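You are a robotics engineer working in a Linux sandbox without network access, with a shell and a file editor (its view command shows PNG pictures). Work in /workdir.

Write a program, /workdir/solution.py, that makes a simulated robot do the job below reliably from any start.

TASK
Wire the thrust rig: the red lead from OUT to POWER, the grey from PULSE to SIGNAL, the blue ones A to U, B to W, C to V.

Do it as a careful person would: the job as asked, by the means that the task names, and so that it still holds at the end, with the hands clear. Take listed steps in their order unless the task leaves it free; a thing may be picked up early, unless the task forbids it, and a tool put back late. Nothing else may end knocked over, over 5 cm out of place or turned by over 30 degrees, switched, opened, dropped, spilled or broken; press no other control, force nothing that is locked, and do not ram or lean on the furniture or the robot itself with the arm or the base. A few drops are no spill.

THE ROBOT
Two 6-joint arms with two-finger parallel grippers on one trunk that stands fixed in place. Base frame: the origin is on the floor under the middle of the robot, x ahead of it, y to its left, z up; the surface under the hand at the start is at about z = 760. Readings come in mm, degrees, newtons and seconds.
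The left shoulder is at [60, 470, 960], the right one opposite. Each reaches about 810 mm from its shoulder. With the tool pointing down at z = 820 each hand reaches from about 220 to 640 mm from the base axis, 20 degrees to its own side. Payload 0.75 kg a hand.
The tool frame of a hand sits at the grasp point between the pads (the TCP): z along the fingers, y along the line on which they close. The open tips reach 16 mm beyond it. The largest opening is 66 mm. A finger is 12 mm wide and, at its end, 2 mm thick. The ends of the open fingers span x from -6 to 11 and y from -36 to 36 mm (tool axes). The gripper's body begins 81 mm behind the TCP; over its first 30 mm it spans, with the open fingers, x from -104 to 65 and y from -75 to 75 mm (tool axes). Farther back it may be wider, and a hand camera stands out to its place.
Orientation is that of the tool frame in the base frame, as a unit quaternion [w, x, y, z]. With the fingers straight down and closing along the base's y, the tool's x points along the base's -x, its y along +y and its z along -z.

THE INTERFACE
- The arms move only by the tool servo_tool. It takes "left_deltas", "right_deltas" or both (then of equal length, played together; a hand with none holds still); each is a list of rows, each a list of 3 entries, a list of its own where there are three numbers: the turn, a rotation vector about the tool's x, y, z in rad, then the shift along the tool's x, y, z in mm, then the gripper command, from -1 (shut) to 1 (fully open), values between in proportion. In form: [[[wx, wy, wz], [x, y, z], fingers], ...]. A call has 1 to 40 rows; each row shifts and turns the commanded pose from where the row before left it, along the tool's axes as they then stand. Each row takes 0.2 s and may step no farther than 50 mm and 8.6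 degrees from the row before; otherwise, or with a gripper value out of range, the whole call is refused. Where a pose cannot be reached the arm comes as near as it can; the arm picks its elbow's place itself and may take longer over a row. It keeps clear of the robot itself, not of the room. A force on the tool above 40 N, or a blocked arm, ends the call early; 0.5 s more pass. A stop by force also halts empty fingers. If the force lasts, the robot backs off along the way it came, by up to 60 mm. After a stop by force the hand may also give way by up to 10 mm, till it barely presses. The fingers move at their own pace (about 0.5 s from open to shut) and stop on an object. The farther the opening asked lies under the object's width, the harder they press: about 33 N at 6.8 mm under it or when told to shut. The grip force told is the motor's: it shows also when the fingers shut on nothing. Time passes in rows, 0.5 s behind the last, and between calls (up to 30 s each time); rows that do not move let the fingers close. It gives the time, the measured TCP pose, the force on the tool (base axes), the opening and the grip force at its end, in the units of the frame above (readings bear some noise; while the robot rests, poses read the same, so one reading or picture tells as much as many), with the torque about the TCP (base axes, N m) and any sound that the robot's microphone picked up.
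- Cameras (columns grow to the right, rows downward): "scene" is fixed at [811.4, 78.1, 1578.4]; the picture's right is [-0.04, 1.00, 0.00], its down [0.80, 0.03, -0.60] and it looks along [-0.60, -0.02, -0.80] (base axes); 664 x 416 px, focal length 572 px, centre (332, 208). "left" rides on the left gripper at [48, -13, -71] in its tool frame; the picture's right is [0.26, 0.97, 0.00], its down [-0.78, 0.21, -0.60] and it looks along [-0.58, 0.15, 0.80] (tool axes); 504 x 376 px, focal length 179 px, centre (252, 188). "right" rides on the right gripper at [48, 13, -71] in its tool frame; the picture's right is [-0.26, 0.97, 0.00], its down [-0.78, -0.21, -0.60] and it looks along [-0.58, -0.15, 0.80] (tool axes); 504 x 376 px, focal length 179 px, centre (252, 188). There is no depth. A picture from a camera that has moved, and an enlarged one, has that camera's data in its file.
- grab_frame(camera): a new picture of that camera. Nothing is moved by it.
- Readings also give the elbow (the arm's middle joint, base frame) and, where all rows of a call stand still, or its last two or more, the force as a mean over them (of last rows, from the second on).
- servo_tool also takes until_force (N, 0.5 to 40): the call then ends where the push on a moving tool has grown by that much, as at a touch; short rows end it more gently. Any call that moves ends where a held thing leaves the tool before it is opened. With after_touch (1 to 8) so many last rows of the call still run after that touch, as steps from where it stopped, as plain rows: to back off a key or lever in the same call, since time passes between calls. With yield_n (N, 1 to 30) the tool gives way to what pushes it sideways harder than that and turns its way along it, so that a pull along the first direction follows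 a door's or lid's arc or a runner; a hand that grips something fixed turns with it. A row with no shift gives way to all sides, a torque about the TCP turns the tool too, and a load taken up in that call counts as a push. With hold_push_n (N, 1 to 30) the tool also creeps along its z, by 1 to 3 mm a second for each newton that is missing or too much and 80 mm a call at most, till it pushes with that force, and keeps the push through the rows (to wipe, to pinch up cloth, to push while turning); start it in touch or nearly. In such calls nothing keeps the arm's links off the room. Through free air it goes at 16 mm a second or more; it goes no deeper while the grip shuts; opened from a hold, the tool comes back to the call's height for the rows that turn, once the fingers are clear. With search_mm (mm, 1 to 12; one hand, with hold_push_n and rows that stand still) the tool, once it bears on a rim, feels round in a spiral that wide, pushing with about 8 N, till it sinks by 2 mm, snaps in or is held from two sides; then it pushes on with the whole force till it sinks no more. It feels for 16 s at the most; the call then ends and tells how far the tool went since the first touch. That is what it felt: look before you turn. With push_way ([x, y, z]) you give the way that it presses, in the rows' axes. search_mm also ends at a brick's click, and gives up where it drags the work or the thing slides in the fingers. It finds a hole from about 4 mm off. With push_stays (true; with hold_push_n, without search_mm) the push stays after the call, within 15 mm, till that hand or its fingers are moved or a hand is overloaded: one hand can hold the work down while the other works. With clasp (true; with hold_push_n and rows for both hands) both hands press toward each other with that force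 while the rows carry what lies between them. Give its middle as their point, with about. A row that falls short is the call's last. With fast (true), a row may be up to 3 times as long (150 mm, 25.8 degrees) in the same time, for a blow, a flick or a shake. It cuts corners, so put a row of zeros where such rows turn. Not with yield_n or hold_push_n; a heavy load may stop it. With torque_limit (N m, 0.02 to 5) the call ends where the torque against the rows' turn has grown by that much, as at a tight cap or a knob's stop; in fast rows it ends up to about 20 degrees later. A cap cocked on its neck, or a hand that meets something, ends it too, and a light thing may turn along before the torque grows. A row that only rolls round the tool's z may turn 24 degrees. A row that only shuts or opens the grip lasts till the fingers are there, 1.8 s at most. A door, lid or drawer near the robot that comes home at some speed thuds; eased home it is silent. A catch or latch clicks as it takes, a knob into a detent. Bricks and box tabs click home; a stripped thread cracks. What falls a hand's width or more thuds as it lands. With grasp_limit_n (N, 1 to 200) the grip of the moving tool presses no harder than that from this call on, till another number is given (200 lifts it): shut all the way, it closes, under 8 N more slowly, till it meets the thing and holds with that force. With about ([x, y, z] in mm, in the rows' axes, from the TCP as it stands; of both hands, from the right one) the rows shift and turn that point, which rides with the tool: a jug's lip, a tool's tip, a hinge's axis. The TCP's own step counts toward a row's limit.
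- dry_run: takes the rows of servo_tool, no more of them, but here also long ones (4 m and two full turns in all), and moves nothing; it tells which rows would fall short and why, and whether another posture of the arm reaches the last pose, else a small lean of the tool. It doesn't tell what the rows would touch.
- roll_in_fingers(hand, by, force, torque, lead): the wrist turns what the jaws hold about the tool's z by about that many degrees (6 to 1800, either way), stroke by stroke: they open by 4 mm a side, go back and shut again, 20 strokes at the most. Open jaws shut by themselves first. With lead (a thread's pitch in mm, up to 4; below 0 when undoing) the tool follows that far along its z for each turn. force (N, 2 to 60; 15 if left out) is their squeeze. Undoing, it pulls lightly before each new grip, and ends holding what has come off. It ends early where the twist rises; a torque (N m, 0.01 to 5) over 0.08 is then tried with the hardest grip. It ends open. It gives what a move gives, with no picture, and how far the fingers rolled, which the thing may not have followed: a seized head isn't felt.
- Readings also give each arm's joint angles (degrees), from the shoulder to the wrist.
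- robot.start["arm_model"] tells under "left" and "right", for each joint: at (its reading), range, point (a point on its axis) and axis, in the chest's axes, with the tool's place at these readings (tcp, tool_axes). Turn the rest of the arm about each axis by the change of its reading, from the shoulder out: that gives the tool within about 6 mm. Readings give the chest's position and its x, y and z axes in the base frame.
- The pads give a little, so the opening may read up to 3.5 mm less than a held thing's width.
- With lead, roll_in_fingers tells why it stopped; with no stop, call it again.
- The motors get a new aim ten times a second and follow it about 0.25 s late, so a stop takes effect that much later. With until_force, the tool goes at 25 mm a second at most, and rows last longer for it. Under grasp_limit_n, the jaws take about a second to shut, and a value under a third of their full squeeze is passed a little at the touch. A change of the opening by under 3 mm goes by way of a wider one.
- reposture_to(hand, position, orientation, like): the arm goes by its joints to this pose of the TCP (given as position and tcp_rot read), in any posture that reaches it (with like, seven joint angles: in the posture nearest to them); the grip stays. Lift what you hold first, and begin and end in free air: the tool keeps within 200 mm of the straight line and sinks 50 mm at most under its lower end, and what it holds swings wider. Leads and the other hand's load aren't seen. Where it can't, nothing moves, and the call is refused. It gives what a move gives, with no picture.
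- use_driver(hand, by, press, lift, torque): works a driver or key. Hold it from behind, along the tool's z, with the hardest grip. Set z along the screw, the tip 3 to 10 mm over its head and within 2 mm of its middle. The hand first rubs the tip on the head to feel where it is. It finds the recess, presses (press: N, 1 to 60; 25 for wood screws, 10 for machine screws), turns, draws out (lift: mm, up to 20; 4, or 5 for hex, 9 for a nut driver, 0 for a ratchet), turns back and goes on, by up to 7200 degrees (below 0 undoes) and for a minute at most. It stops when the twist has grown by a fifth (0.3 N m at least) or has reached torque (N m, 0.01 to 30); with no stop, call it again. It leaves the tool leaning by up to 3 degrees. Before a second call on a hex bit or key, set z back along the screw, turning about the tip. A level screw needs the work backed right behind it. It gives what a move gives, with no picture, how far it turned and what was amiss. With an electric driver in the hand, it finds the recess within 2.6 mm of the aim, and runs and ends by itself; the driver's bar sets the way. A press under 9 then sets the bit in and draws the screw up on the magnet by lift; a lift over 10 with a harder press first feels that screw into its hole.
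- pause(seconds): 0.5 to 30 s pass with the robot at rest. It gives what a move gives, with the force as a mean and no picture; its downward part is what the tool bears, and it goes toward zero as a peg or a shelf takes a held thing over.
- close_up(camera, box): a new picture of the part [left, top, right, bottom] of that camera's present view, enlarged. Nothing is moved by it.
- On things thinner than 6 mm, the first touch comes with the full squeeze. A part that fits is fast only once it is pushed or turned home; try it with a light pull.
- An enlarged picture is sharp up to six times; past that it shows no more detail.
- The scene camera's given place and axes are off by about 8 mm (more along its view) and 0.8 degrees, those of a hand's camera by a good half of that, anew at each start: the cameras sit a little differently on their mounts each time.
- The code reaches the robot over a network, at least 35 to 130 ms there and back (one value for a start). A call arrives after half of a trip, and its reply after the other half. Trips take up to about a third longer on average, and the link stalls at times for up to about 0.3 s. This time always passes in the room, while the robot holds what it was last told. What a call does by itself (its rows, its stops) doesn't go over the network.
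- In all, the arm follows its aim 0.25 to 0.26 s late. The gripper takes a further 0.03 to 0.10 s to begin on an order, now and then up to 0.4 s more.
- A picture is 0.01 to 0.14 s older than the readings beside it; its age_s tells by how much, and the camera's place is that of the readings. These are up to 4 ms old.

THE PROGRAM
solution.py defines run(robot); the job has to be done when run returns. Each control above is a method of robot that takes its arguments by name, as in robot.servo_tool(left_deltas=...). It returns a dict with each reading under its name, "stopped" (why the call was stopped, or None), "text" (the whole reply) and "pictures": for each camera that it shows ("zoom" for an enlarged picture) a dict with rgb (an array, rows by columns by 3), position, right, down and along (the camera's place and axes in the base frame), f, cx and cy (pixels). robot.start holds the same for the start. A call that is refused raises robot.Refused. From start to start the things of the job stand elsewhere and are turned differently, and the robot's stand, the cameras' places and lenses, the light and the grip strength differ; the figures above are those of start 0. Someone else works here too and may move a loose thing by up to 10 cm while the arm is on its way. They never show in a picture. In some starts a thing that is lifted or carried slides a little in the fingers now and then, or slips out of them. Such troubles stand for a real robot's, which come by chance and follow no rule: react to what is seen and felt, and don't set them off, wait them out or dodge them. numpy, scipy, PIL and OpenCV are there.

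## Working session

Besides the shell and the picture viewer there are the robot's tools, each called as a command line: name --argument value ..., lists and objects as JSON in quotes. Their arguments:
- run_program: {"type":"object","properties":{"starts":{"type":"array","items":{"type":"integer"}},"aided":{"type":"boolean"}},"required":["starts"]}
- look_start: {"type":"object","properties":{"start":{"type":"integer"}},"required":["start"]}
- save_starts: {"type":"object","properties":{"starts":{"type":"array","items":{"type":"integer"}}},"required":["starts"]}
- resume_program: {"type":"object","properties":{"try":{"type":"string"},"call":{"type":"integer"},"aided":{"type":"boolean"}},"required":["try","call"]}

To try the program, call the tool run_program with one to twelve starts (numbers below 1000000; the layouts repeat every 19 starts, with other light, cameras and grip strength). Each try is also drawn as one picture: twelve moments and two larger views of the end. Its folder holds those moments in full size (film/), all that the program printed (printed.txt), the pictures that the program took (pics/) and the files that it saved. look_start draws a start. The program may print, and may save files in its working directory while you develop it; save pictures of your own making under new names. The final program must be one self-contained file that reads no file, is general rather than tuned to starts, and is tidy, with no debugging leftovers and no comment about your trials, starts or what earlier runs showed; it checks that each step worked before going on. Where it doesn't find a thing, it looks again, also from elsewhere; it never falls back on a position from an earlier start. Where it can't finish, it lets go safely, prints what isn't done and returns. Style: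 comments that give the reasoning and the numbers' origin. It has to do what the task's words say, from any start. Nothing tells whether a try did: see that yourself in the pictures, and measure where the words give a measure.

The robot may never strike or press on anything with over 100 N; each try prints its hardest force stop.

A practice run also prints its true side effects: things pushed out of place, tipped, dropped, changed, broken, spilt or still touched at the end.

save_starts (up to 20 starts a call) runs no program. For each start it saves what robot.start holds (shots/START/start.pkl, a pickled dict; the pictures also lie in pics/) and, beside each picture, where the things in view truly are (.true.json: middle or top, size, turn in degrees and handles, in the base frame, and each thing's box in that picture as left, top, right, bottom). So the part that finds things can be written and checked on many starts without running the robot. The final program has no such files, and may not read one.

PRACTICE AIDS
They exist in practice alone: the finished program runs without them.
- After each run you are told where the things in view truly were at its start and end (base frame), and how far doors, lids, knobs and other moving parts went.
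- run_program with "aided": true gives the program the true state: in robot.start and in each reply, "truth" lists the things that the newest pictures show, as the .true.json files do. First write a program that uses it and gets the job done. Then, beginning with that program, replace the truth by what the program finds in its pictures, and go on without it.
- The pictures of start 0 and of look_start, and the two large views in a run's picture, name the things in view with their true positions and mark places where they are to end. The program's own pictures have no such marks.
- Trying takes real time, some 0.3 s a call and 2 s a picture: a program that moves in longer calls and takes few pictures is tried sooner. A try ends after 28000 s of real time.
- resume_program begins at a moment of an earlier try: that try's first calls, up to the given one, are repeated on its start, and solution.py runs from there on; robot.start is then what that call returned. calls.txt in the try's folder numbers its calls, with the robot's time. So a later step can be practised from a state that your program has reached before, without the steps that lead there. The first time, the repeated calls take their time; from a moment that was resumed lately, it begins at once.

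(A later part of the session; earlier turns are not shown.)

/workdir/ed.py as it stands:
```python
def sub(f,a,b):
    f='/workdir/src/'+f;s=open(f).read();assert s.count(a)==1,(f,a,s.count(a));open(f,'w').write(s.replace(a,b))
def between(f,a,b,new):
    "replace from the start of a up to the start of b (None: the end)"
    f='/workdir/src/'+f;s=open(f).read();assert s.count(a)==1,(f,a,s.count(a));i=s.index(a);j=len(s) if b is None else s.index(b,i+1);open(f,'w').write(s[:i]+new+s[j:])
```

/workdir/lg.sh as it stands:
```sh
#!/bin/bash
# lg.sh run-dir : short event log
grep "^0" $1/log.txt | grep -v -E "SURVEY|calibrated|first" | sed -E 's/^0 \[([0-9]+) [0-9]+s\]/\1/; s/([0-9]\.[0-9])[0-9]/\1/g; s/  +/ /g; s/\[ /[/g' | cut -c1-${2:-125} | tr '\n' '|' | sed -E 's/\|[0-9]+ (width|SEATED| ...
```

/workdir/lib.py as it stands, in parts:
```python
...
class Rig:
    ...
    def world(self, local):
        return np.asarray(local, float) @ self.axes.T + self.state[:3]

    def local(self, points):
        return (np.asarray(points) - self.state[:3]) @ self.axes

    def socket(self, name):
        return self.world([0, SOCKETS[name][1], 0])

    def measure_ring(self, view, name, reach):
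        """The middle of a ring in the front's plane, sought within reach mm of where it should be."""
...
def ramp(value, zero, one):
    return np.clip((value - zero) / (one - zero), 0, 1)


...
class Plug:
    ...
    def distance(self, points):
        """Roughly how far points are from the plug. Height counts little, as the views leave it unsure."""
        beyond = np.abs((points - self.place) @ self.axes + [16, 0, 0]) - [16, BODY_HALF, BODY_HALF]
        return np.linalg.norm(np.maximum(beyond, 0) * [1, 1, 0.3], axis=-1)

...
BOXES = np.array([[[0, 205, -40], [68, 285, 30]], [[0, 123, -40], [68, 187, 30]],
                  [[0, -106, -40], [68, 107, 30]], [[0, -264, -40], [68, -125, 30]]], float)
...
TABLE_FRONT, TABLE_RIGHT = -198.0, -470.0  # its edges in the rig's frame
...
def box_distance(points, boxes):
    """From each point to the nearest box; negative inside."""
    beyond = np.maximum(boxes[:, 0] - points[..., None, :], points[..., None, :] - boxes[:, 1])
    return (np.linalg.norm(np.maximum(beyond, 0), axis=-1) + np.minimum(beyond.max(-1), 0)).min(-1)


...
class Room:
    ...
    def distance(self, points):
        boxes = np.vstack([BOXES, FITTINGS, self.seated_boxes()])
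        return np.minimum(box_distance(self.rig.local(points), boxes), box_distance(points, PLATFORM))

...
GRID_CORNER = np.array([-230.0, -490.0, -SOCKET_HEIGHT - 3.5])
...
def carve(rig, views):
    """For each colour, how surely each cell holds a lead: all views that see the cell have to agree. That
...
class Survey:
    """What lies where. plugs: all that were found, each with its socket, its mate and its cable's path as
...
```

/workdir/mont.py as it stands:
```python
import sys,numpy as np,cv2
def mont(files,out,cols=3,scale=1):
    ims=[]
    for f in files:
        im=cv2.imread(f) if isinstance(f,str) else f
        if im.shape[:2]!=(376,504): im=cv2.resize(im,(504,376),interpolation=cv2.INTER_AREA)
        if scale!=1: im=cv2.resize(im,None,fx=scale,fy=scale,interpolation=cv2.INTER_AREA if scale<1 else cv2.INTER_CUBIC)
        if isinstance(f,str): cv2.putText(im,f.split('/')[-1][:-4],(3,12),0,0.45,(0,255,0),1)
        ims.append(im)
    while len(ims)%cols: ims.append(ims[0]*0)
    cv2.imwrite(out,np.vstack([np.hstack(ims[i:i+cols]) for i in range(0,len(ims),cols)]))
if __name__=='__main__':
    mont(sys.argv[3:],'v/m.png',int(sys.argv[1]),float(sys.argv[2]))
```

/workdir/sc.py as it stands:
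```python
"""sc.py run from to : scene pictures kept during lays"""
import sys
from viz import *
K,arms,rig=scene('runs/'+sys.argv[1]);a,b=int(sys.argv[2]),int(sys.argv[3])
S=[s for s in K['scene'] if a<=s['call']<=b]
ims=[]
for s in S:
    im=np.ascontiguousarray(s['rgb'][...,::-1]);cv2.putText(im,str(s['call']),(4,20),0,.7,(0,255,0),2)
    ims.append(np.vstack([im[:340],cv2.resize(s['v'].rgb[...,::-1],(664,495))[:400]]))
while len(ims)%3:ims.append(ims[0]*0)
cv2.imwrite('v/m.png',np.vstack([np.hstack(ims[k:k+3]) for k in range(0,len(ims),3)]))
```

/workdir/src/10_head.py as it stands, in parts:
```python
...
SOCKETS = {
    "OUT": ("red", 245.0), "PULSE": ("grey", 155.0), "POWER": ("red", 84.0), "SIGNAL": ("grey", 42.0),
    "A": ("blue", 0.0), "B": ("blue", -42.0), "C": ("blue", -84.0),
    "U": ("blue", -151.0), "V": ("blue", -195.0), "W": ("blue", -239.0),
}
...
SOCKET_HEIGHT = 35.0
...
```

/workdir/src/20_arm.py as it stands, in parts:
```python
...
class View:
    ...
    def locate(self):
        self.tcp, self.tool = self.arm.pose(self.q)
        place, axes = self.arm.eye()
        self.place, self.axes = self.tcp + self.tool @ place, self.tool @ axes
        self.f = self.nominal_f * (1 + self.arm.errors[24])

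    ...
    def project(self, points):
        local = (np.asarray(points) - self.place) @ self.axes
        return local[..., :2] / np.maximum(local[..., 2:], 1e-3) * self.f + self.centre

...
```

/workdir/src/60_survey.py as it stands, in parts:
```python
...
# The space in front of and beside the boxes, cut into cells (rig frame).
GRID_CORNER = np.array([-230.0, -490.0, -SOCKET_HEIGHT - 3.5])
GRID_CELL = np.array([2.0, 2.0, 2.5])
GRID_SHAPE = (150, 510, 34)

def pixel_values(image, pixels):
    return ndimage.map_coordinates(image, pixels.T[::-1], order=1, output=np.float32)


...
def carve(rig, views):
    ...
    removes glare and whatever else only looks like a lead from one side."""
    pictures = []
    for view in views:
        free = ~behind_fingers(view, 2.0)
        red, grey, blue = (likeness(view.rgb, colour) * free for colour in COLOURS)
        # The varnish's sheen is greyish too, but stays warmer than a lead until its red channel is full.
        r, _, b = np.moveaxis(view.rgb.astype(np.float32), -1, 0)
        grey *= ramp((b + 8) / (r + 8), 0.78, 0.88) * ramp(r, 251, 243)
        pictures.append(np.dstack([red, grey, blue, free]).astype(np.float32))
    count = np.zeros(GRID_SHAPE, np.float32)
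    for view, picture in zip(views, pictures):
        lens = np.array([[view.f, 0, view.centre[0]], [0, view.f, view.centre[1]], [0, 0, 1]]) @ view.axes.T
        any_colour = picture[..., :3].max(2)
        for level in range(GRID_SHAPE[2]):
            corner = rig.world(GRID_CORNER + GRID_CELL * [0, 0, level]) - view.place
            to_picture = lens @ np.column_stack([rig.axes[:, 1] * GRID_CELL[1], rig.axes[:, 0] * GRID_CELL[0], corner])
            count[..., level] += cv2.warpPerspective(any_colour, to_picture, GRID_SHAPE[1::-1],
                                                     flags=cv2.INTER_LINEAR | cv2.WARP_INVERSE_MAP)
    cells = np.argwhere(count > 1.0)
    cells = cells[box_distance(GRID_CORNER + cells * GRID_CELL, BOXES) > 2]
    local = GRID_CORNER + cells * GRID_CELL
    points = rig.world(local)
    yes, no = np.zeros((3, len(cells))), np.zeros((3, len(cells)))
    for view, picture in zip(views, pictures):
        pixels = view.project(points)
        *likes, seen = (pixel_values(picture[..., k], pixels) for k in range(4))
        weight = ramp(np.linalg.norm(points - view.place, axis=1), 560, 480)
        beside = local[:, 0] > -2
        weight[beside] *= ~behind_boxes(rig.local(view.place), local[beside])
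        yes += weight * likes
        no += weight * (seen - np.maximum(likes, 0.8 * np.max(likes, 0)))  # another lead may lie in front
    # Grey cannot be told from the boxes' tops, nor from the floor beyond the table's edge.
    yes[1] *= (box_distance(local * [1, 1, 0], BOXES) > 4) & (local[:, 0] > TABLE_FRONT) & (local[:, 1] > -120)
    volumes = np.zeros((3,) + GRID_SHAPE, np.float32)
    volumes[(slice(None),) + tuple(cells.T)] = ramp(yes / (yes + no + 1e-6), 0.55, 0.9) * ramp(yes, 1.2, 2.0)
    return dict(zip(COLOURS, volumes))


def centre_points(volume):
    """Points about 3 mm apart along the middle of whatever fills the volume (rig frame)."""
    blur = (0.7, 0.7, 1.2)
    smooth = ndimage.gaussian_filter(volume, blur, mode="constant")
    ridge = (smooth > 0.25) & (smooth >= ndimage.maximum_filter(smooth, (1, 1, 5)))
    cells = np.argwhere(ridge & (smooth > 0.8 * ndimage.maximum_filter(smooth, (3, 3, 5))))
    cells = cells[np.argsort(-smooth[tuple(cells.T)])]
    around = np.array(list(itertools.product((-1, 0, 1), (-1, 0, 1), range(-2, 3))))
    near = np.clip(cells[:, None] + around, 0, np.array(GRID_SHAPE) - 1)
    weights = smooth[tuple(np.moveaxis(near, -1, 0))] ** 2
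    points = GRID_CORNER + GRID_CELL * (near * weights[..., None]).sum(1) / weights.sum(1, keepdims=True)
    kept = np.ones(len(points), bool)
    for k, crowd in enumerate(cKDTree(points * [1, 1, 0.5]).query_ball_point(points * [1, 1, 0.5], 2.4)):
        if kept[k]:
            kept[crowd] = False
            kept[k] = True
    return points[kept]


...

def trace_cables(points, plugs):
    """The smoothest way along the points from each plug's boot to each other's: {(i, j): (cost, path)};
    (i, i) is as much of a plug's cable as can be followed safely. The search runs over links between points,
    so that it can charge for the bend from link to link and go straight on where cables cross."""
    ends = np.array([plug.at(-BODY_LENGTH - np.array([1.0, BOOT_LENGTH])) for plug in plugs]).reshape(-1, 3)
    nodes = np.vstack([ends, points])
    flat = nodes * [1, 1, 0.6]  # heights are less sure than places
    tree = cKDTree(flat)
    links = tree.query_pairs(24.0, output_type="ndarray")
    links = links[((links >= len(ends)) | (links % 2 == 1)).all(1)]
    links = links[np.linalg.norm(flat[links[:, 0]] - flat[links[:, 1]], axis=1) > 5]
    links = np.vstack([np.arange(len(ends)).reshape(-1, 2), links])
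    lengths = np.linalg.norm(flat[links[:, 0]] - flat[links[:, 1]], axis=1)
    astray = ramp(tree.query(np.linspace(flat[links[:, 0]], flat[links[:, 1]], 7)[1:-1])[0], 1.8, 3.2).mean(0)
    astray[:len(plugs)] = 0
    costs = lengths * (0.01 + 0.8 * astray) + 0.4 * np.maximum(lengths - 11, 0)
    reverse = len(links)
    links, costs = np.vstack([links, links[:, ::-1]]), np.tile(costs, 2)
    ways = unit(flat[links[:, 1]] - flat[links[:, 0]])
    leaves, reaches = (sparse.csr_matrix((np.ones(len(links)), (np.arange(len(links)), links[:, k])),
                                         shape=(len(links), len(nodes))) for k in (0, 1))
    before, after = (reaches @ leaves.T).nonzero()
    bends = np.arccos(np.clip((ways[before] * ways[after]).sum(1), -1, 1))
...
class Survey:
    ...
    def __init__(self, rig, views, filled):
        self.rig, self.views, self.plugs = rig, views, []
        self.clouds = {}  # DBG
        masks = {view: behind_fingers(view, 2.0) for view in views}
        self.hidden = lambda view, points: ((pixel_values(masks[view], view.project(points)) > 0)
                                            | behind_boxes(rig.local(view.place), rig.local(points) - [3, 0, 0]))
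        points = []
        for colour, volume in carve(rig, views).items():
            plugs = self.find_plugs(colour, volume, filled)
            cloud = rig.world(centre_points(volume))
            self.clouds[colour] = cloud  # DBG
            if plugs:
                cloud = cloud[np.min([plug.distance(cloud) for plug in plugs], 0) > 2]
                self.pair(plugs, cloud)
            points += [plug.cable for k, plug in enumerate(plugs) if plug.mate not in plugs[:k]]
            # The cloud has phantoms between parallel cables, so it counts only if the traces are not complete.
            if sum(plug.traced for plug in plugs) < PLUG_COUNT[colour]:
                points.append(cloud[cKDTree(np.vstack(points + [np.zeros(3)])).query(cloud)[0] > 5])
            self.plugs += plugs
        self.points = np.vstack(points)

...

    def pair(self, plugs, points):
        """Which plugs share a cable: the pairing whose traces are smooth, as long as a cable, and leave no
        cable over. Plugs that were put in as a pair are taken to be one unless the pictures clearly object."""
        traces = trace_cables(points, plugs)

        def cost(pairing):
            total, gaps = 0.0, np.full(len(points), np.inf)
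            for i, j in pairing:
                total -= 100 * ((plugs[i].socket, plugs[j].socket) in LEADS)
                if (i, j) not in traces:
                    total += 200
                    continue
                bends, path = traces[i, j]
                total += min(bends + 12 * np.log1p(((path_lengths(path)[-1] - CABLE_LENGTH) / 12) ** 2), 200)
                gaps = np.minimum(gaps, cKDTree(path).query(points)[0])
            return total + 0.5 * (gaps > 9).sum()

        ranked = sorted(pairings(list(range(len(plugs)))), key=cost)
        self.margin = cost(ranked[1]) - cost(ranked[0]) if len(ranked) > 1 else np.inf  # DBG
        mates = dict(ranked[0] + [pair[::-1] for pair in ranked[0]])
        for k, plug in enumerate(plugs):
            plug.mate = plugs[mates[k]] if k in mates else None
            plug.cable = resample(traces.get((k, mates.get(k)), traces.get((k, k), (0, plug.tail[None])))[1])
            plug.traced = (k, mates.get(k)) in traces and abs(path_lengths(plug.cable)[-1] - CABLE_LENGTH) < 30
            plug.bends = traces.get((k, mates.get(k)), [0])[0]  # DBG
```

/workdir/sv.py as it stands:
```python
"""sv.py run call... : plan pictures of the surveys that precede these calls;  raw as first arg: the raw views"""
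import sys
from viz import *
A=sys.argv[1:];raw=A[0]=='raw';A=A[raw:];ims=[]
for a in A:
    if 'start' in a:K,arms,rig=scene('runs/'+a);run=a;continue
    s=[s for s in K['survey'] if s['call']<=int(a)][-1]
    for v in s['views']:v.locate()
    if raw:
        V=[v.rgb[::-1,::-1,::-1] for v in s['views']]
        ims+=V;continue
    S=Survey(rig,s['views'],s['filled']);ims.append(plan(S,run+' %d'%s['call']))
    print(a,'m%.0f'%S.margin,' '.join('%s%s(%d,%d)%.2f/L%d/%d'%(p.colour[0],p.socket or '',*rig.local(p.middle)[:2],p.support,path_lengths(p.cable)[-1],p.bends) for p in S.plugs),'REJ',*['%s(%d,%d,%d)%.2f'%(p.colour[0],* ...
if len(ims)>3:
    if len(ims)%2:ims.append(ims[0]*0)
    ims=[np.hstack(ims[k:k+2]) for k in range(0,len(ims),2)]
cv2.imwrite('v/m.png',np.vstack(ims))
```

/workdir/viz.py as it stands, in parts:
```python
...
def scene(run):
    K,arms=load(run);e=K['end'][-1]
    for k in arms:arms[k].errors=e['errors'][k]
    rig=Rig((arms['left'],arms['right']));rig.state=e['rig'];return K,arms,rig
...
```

```bash
cd /workdir && for s in 0 7; do ./lg.sh runs/012_start$s 60 | cut -c1-120; echo; done; python3 - <<'E'
from viz import *
for r in ('012_start0','012_start7'):
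    K,a,rig=scene('runs/'+r);print([s['call'] for s in K['survey']])
E
```

```text
73 HARD OUT [-72.7 330.8 -28.5 ] 11.9 1.5 3.5 [-72.6 330.3 - > width 11.9
103 PLUG OUT [-101.5 351.2 -28.5 ] cost 2.3 left pitch 15.0  > width 12.0 > SEATED OUT 0 8
141 HARD POWER [-53.4 303.8 -28.5 ] 14.6 9.8 4.8 [-53.6 303. > cable width 1.3
166 PLUG OUT [-44.6 382.6 -28.5 ] cost 0.3 left pitch 15.0 o > width 11.8 > SEATED OUT 0 8
204 HARD POWER [-34.8 339.2 -28.5 ] 7.4 8.9 4.7 [-39.1 335.9 > cable width 1.3
229 PLUG POWER [-65.1 367.8 -28.5 ] cost 0.0 left pitch 22.0 > width 11.9 > SEATED POWER 1 20
279 HARD PULSE [-141.1 243.0 -28.9] 57.1 20.8 6.3 [-141.4 24 > cable width 1.9 > TROUBLE no plug for PULSE or SIGNAL is 
448 PLUG A [-161.1 -146.4 -28.5 ] cost 2.8 right pitch 22.0  > width 12.0 > SEATED A 0 8
486 CLEAR blue [-38.1 -160.4 -28.5 ] 5.6 left [-120.1 -106.5 > width 12.1
516 CLEAR blue [-64.7 -140.1 -28.7] 3.3 right [-80.4 -50.0 - > width 11.9
546 HARD U [-102.4 66.2 -29.0] 6.0 5.1 inf [-102.1 65.7 -28. > width 11.9
576 HARD U [-143.4 48.3 -25.5] 30.5 13.2 31.6 [-145.3 51.2 - > width 11.8
606 PLUG U [-67.7 -93.3 -29.9] cost 1.9 right pitch 15.0 ope > width 11.9 > SEATED U 0 14
645 HARD W [-120.6 -164.3 -25.4] 15.6 5.1 3.6 [-120.7 -161.3 > cable width 1.3
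670 CLEAR blue [-82.7 -50.5 -29.3] 5.0 right [-86.4 -90.0 -2 > width 11.9
700 PLUG B [-88.0 -88.7 -29.9] cost 1.8 left pitch 22.0 open > width 11.9 > SEATED B 3 14 > TROUBLE no plug for B or W i
782 CLEAR blue [-79.9 -223.3 -25.2] 3.7 right [-119.6 -187.0 > width 11.9 > TROUBLE no plug for B or W is to be seen
828 HARD W [-53.1 13.3 -24.8] 14.8 11.4 6.1 [-53.9 14.1 -22. > cable width 1.4 > TROUBLE a move ended early: stopped in 
837 Traceback (most recent call last):
837 real 1649.9 cpu 158.1

73 HARD POWER [-43.5 226.1 -28.5 ] inf 2.8 inf [-45.3 229.1  > width 11.8
103 PLUG OUT [-75.4 195.7 -28.5 ] cost 0.8 left pitch 15.0 o > width 11.8 > SEATED OUT 0 14
142 PLUG POWER [-64.1 294.7 -25.6] cost 0.3 left pitch 15.0  > width 11.8 > SEATED POWER 1 8 > TROUBLE no plug for PULSE
349 PLUG U [-125.1 -180.6 -28.5 ] cost 0.4 right pitch 31.0  > width 11.8 > SEATED U 0 14
388 HARD U [-84.8 20.7 -29.1] 4.8 3.6 7.9 [-85.1 20.3 -31.1] > width 11.8
418 PLUG A [-162.9 -112.8 -28.5 ] cost 2.9 right pitch 31.0  > width 11.8 > SEATED A 0 8
456 HARD W [-73.2 40.9 -28.5 ] 4.9 4.8 15.6 [-73.4 40.4 -30. > width 11.8
486 PLUG W [-124.8 -51.0 -28.5 ] cost 3.6 right pitch 15.0 o > width 11.8 > SEATED W 0 8 > TROUBLE no plug for B or W is
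540 HARD B [-149.1 -83.0 -28.5 ] 5.9 1.0 4.0 [-149.1 -83.5 - > width 11.8 > TROUBLE no plug for B or W is to be seen
586 PLUG B [-129.1 -58.1 -28.5 ] cost 1.3 right pitch 22.0 o > width 11.8 > SEATED B 0 14
625 HARD C [-161.7 80.5 -28.5 ] 138.7 76.9 6.5 [-163.6 83.7  > cable width 1.1
650 HARD V [-85.5 -6.6 -28.5 ] 4.4 5.8 10.0 [-86.6 -6.7 -26.
650 PLUG V [-85.5 -6.6 -28.5 ] cost 4.4 right pitch 22.0 ope > width 0.0 > TROUBLE the fingers closed to 0.0 mm, which i
677 HARD V [-77.9 -8.8 -29.2] 8.8 10.2 5.6 [-77.4 -5.3 -26.8 > cable width 1.3 > TROUBLE a move ended early: stopped in 
704 PLUG C [-184.4 -68.4 -28.5 ] cost 1.2 right pitch 31.0 o > width 11.8 > SEATED C 0 14 > TROUBLE no plug for C or V i
775 HARD V [-74.4 -55.5 -29.5] 21.8 12.9 11.0 [-75.5 -55.7 - > cable width 0.0 > TROUBLE the fingers closed to 0.0 mm, w
831 HARD C [-75.2 -55.8 -28.5 ] 16.3 13.9 10.6 [-76.3 -55.9  > cable width 0.0 > TROUBLE the fingers closed to 0.0 mm, w
855 real 1849.1 cpu 311.0

[73, 103, 141, 166, 204, 229, 279, 304, 320, 336, 352, 368, 384, 400, 416, 432, 448, 486, 516, 546, 576, 606, 645, 670, 700, 766, 782, 812, 828]
[73, 103, 142, 189, 205, 221, 237, 253, 269, 285, 301, 317, 333, 349, 388, 418, 456, 486, 524, 540, 570, 586, 625, 650, 677, 704, 743, 759, 775, 799, 815, 831, 855]
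```

```bash
cd /workdir && python3 sv.py 012_start7 73 103 142 189 388 418 456 486 524 570 625 743 | cut -c1-4 | tr '\n' ' '
```

```text
73 m 103  142  189  388  418  456  486  524  570  625  743  
```

View /workdir/v/m.png

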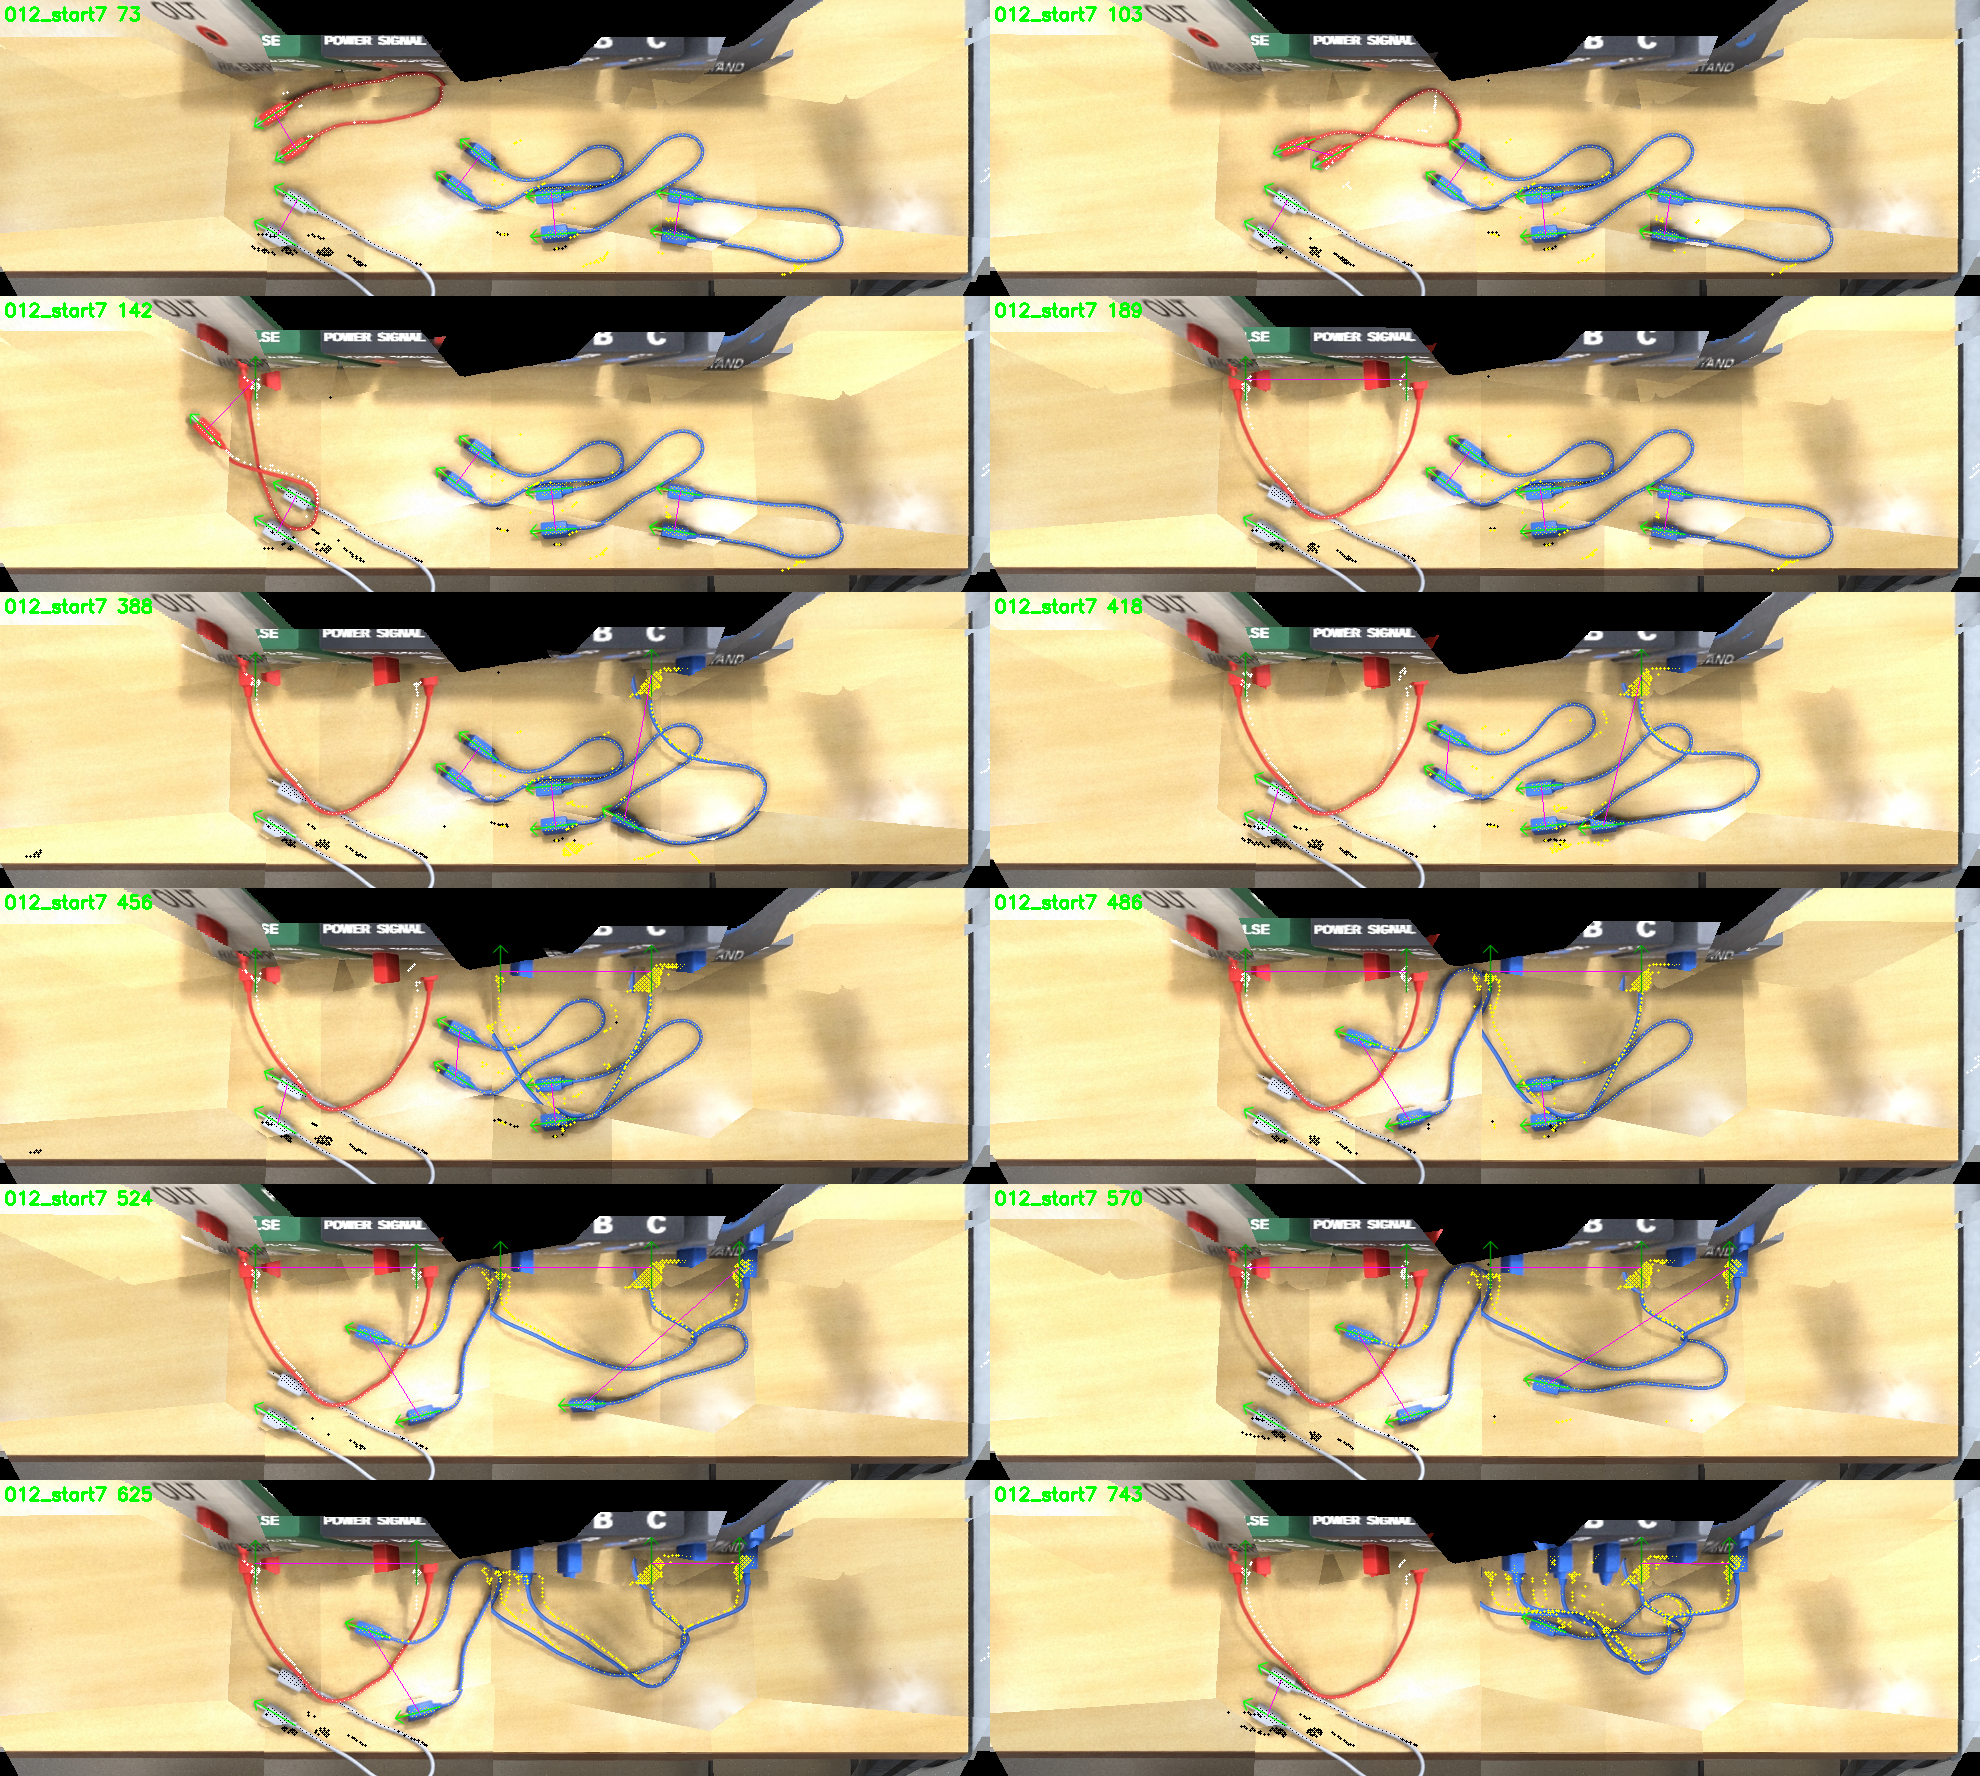

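```bash
cd /workdir
python3 - <<'E'
from viz import *
for r in (3,6,9,13,14,18):
    K,a,rig=scene('runs/014_start%d'%r)
    for s in K['survey'][:2]:
        out=[]
        for v in s['views']:
            v.locate();m=[]
            for n in SOCKETS:
                p=rig.measure_ring(v,n,6)
                if p is not None:m.append((v.project(p)-v.project(rig.socket(n)))/v.f*400)
            out.append('%d:%s'%(len(m),np.mean(m,0).round(1) if m else ''))
        print(r,*out)
E
python3 sv.py raw 014_start9 72
```

```text
3 10:[0.4 0.5] 10:[-0.   0.9] 6:[-1.2 -0.5] 6:[0.4 1.3] 0: 0:
3 10:[0.4 0.6] 10:[-0.7  0.5] 6:[-0.6 -0.7] 6:[0.3 1.4] 0: 0:
6 10:[0.3 1.4] 3:[-0.7  0.2] 6:[-1.   0.8] 1:[ 0.1 -1. ] 0: 0:
6 10:[0.2 1.4] 2:[-0.4  0.6] 6:[-1.5  0.9] 2:[-0.4 -0.9] 0: 0:
9 10:[-0.3 -0.4] 10:[-0.2 -0.1] 6:[1.6 0.4] 6:[ 0.1 -0.6] 0: 0:
9 10:[-0.5 -0.9] 10:[-0.5  0. ] 6:[2.5 0.7] 6:[ 0.2 -0.7] 0: 0:
13 10:[0.1 0.1] 10:[-0.8  0.1] 6:[ 0.1 -0.7] 6:[ 0.6 -1.4] 0: 0:
13 10:[-0.1 -0.1] 10:[-0.6 -0. ] 6:[ 0.3 -0.4] 6:[ 0.6 -1.1] 0: 0:
14 9:[0.4 0.1] 9:[-0.3  0.3] 5:[0.2 0.6] 7:[-0.1 -0.5] 0: 0:
14 9:[0.2 0.1] 9:[-0.1  0.3] 5:[0.5 0.6] 7:[-0.2 -0.9] 0: 0:
18 10:[-0.1 -0.5] 5:[-0.1 -0.1] 6:[-0.6 -0.5] 4:[-1.  -0.1] 0: 0:
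18 10:[ 0.  -0.4] 7:[-0.2  0.3] 6:[-0.5 -1. ] 4:[-1.4  0.2] 0: 0:
```

View /workdir/v/m.png

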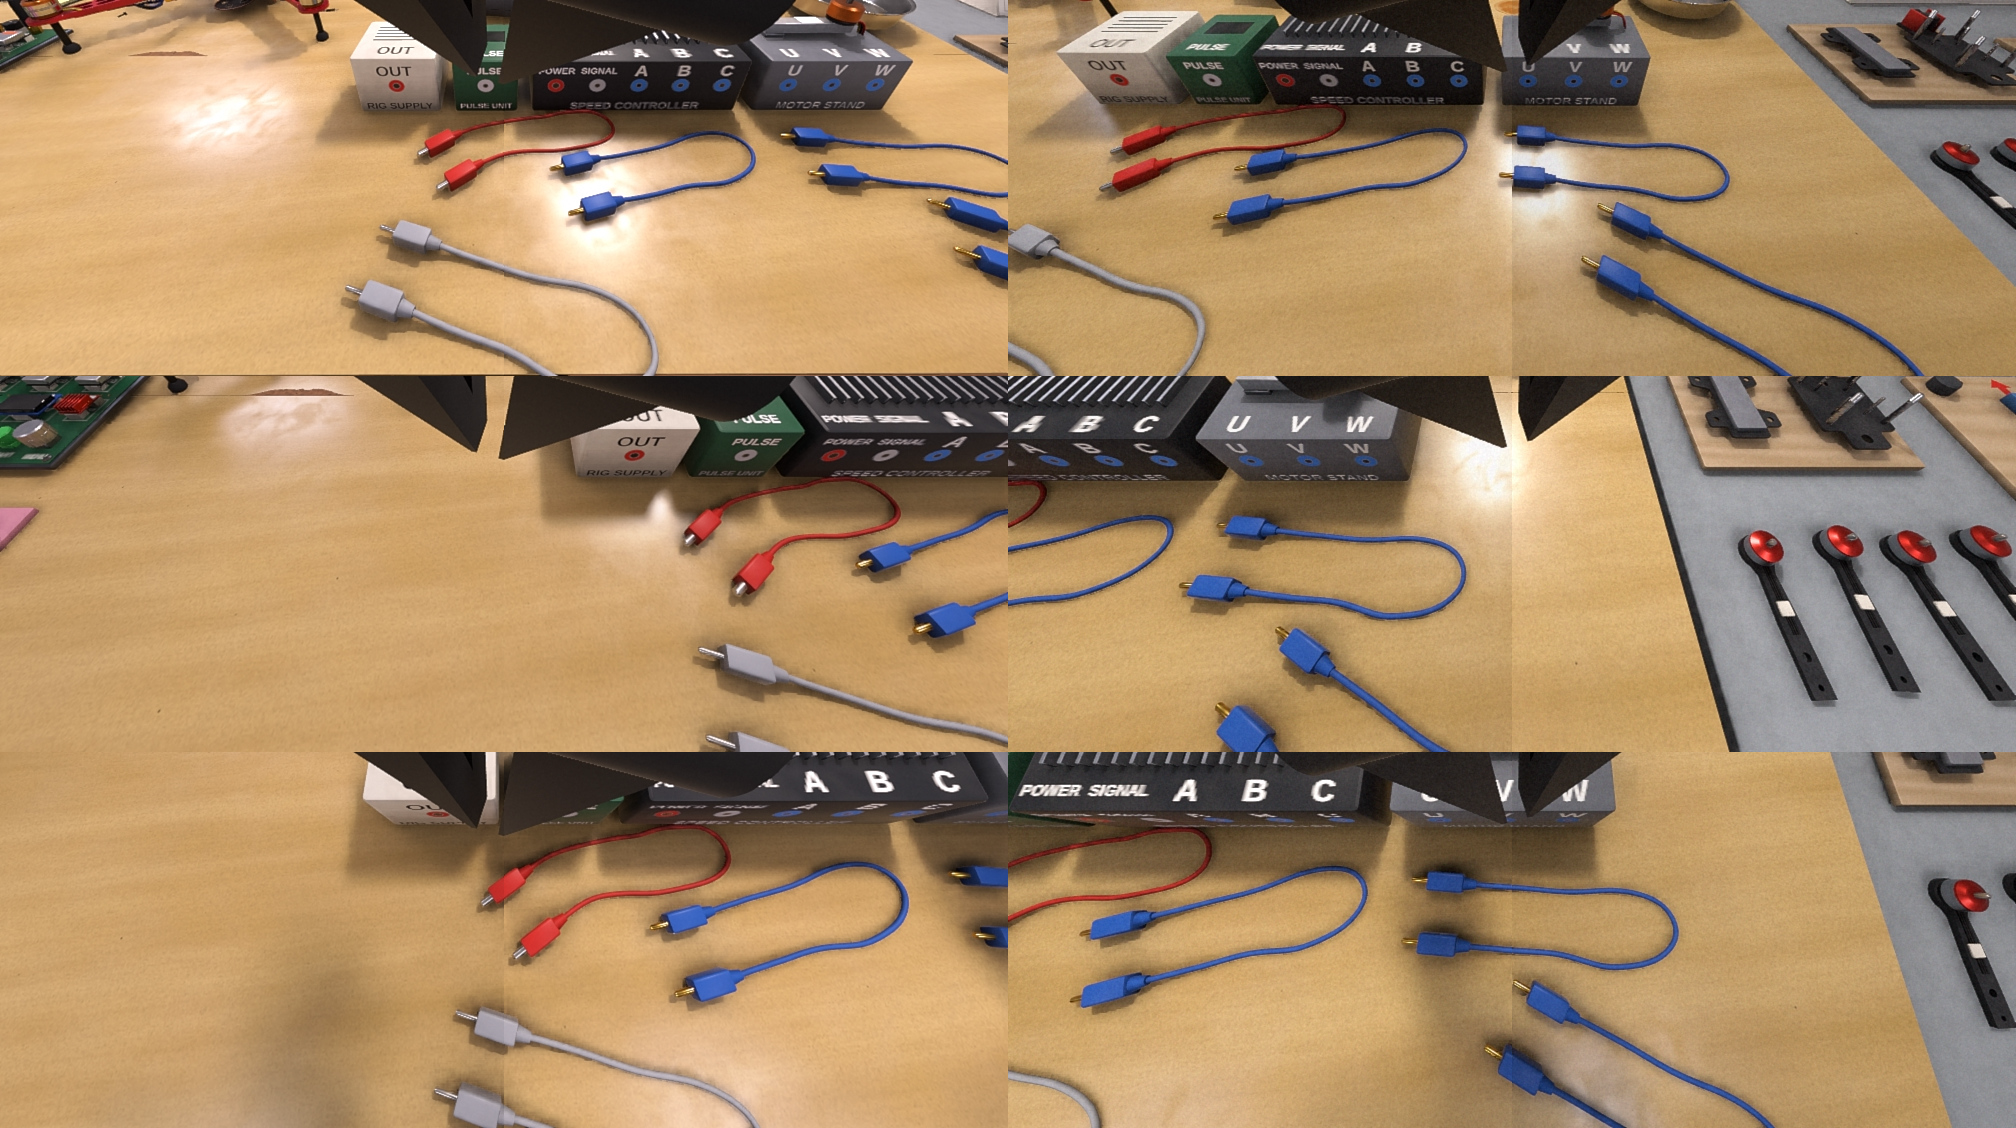

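```bash
cd /workdir && cat > cl.py <<'E'
"""cl.py run call colour y0 y1 ...: cloud top and side views with traces"""
import sys
from viz import *
A=sys.argv[1:];ims=[]
for k in range(0,len(A),4):
    run,call,col,yc=A[k:k+4];yc=float(yc)
    K,arms,rig=scene('runs/'+run);s=[s for s in K['survey'] if s['call']<=int(call)][-1]
    for v in s['views']:v.locate()
    S=Survey(rig,s['views'],s['filled']);vol=carve(rig,s['views'])[col]
    im=np.full((640,640,3),255,np.uint8)
    x,y=np.meshgrid(50-np.arange(640)/2.2,yc+145-np.arange(640)/2.2,indexing='ij')
    im[:]=(255-90*ndimage.map_coordinates(vol.max(2),[(x-GRID_CORNER[0])/2,(y-GRID_CORNER[1])/2],order=1))[...,None]
    P=lambda p:(int((yc+145-rig.local(p)[1])*2.2),int((50-rig.local(p)[0])*2.2))
    for p in S.clouds[col]:
        h=p[2]-rig.table;cv2.circle(im,P(p),2,(0,0,0) if h<4 else (255,0,0) if h<9 else (0,160,0) if h<20 else (0,0,255),-1)
    for p in S.plugs:
        if p.colour==col:
            cv2.arrowedLine(im,P(p.tail),P(p.tip),(0,150,255),2);cv2.polylines(im,[np.array([P(q) for q in p.cable])],False,(255,0,255),1)
    ims.append(im)
cv2.imwrite('v/m.png',np.hstack(ims))
E
python3 cl.py 014_start9 72 blue 0 014_start6 107 blue -340 014_start3 247 blue -60
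```

```text
(no output)
```

View /workdir/v/m.png

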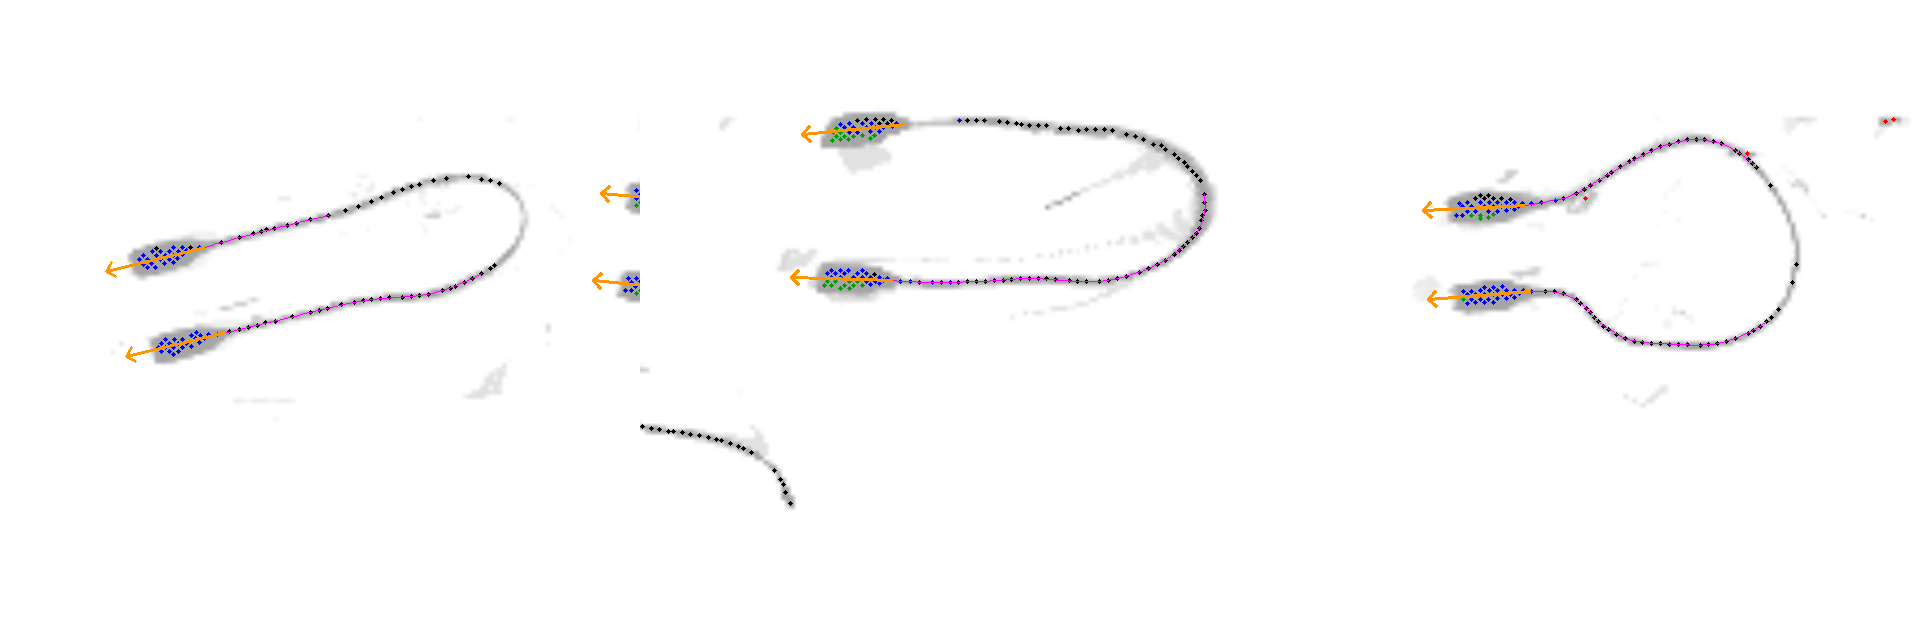

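```bash
cd /workdir && cat > ev.py <<'E'
"""ev.py run... : how many plugs found / traced in all surveys"""
import sys,time
from viz import *
from multiprocessing import Pool
def one(r):
    K,arms,rig=scene('runs/'+r);out=[];t=time.process_time();last=None
    for s in K['survey'][:int(os.environ.get('N',7))]:
        for v in s['views']:v.locate()
        S=Survey(rig,s['views'],s['filled']);out.append('%d:%d/%s'%(s['call'],len(S.plugs),''.join(p.colour[0] for p in S.plugs if not p.traced)))
    return r+' '+' '.join(out)+' t%.1f'%((time.process_time()-t)/len(out))
if __name__=='__main__':
    with Pool(2) as p:print('\n'.join(p.map(one,sys.argv[1:],1)))
E
export OMP_NUM_THREADS=1; python3 ev.py 014_start{3,6,9,13,14,18} 012_start7 013_start5
python3 - <<'E'
from ed import *
f='60_survey'
import inspect,ed;print(inspect.getsource(ed))
E
```

```text
014_start3 72:10/bb 107:10/bb 142:10/bb 177:10/bb 212:10/bb 247:9/bbb 282:9/b t2.5
014_start6 72:10/ggbbbb 107:10/ggbbbbbb 142:10/ggbbbbbb 177:10/ggbbbb 212:10/ggbbbb 247:10/ggbbbb 282:10/ggbbbb t2.2
014_start9 72:10/ggbbbb 107:10/ggbbbb 142:10/ggbbbb 167:10/ggbb 202:10/gg 237:10/ggbbbb 272:10/ggbbbb t2.1
014_start13 72:10/rrbbbb 107:10/rrggbb 142:10/rrggbb 177:10/rrggbbbb 212:10/rrggbb 227:10/rrggbb 242:9/rbb t2.5
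014_start14 72:10/rrbb 107:10/rrbbbb 142:10/rrbb 177:10/rrbb t2.7
014_start18 72:10/ 107:10/ 142:10/bb t2.0
012_start7 73:10/rrggbb 103:10/rrggbb 142:10/rrggbb 189:9/rrgbb 205:8/ggbb 221:8/ggbbbb 237:10/rrggbb t2.4
013_start5 73:10/bb 113:10/rrbb 153:10/rrbb 178:10/rrbb t2.5
def sub(f,a,b):
    f='/workdir/src/'+f;s=open(f).read();assert s.count(a)==1,(f,a,s.count(a));open(f,'w').write(s.replace(a,b))
def between(f,a,b,new):
    "replace from the start of a up to the start of b (None: the end)"
    f='/workdir/src/'+f;s=open(f).read();assert s.count(a)==1,(f,a,s.count(a));i=s.index(a);j=len(s) if b is None else s.index(b,i+1);open(f,'w').write(s[:i]+new+s[j:])
```

```bash
cd /workdir && python3 - <<'E'
from ed import *
f='60_survey.py'
sub(f,"GRID_CORNER = np.array([-230.0, -490.0,","GRID_CORNER = np.array([-250.0, -490.0,")
sub(f,"GRID_SHAPE = (150, 510, 34)","GRID_SHAPE = (160, 530, 34)")
between(f,"        pictures.append(np.dstack([red, grey, blue, free])","    count = np.zeros",'''        # Beyond the table's edge all is grey; there only what is thin and brighter than its ground counts.
        level = cv2.blur(r, (2, 2))
        thin = ramp(cv2.morphologyEx(level, cv2.MORPH_TOPHAT, np.ones((11, 11))) / (level + 8), 0.1, 0.2)
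        pictures.append(np.dstack([red, grey, blue, free, thin]).astype(np.float32))
''')
sub(f,"        *likes, seen = (pixel_values(picture[..., k], pixels) for k in range(4))\n",'''        *likes, seen, thin = (pixel_values(picture[..., k], pixels) for k in range(5))
        likes[1] *= np.maximum(thin, local[:, 0] > TABLE_FRONT + 0.6 * (local[:, 2] + SOCKET_HEIGHT))
''')
sub(f,'''    # Grey cannot be told from the boxes' tops, nor from the floor beyond the table's edge.
    yes[1] *= (box_distance(local * [1, 1, 0], BOXES) > 4) & (local[:, 0] > TABLE_FRONT) & (local[:, 1] > -120)''','''    # Grey cannot be told from the boxes' tops, nor from the motor's stand.
    yes[1] *= (box_distance(local * [1, 1, 0], BOXES) > 4) & (local[:, 1] > -120)''')
sub(f,'''whatever fills the volume (rig frame)."""''','''whatever fills the volume (rig frame), and which of them
    are sure. The faint ones, where the views disagree by a little, only serve to bridge gaps."""''')
sub(f,"(smooth > 0.25) &","(smooth > 0.06) &")
sub(f,"    return points[kept]\n","    return points[kept], smooth[tuple(cells[kept].T)] > 0.25\n")
sub(f,"def trace_cables(points, plugs):","def trace_cables(points, sure, plugs):")
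between(f,"    astray = ramp(tree.query","    astray[:len(plugs)] = 0",'''    along = np.linspace(flat[links[:, 0]], flat[links[:, 1]], 7)[1:-1]
    astray = sum(share * ramp(near.query(along)[0], 1.8, 3.2).mean(0)
                 for share, near in ((0.75, tree), (0.25, cKDTree(flat[np.r_[[True] * len(ends), sure]]))))
''')
between(f,"            cloud = rig.world(centre_points(volume))","            points += [plug.cable",'''            cloud, sure = centre_points(volume)
            cloud = rig.world(cloud)
            self.clouds[colour] = cloud[sure]  # DBG
            cable = np.all([plug.distance(cloud) > 2 for plug in plugs] + [np.ones_like(sure)], 0)
            if plugs:
                self.pair(plugs, cloud[cable], sure[cable])
            cloud = cloud[cable & sure]
''')
sub(f,"def pair(self, plugs, points):","def pair(self, plugs, points, sure):")
sub(f,"trace_cables(points, plugs)\n","trace_cables(points, sure, plugs)\n")
sub(f,"0.5 * (gaps > 9).sum()","0.5 * (gaps[sure] > 9).sum()")
E
python3 build.py dbg; export OMP_NUM_THREADS=1; python3 ev.py 014_start{3,6,9,13,14,18} 012_start7 013_start5
```

```text
014_start3 72:10/bb 107:10/bb 142:10/bb 177:10/bb 212:10/bb 247:9/b 282:9/b t3.3
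014_start6 72:10/ggbb 107:10/ggbb 142:10/ggbbbb 177:10/ggbb 212:10/gg 247:10/ggbb 282:10/gg t2.7
014_start9 72:10/ggbb 107:10/ggbb 142:10/ggbb 167:10/gg 202:10/gg 237:10/ggbb 272:10/ggbb t2.9
014_start13 72:10/rrbb 107:10/rrggbb 142:10/rrggbb 177:10/rrggbbbb 212:10/rrggbb 227:10/rrggbb 242:9/rbb t3.0
014_start14 72:10/rrbb 107:10/rrbbbb 142:10/rrbb 177:10/rrbb t4.0
014_start18 72:10/ 107:10/ 142:10/bb t2.3
012_start7 73:10/rrbb 103:10/rrbb 142:10/rrbb 189:9/gbb 205:8/bb 221:8/bb 237:10/rrggbb t3.5
013_start5 73:10/bb 113:10/rrbb 153:10/rrbb 178:10/rrbb t3.7
```

```bash
cd /workdir && grep -c "sure" src/60_survey.py && python3 cl.py 014_start3 72 blue -100 014_start13 107 grey 400 014_start13 107 red 290 && python3 sv.py 014_start3 72 014_start13 107 012_start7 73 | cut -c1-330 && python3 cl.py 014_start3 72 blue -100 014_start13 107 grey 400 014_start13 107 red 290
```

```text
14
72 m65 r(-19,336)0.70/L311/41 r(18,325)0.63/L311/41 g(-166,286)0.70/L312/28 g(-127,288)0.62/L312/28 b(-44,-4)0.76/L111/0 b(-32,-154)0.67/L313/37 b(-70,-164)0.62/L313/37 b(-156,-85)0.60/L313/36 b(-84,-7)0.60/L49/0 b(-116,-77)0.56/L313/36 REJ
107 m11 r(-8,347)0.66/L86/69 r(26,370)0.63/L86/69 g(-76,316)0.64/L401/183 g(-144,364)0.42/L401/183 b(-42,80)0.72/L312/55 b(-134,-123)0.58/L268/190 b(-74,66)0.56/L312/55 b(-97,-137)0.53/L268/190 b(-106,-50)0.50/L313/99 b(-146,-55)0.48/L313/99 REJ
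73 m55 r(-43,226)0.61/L127/0 r(-77,205)0.57/L94/0 g(-164,222)0.65/L315/40 g(-129,202)0.59/L315/40 b(-164,-174)0.72/L312/33 b(-116,43)0.65/L96/51 b(-84,19)0.63/L96/51 b(-124,-180)0.61/L312/33 b(-163,-54)0.59/L313/41 b(-123,-50)0.47/L313/41 REJ g(-135,185,6)0.12
```

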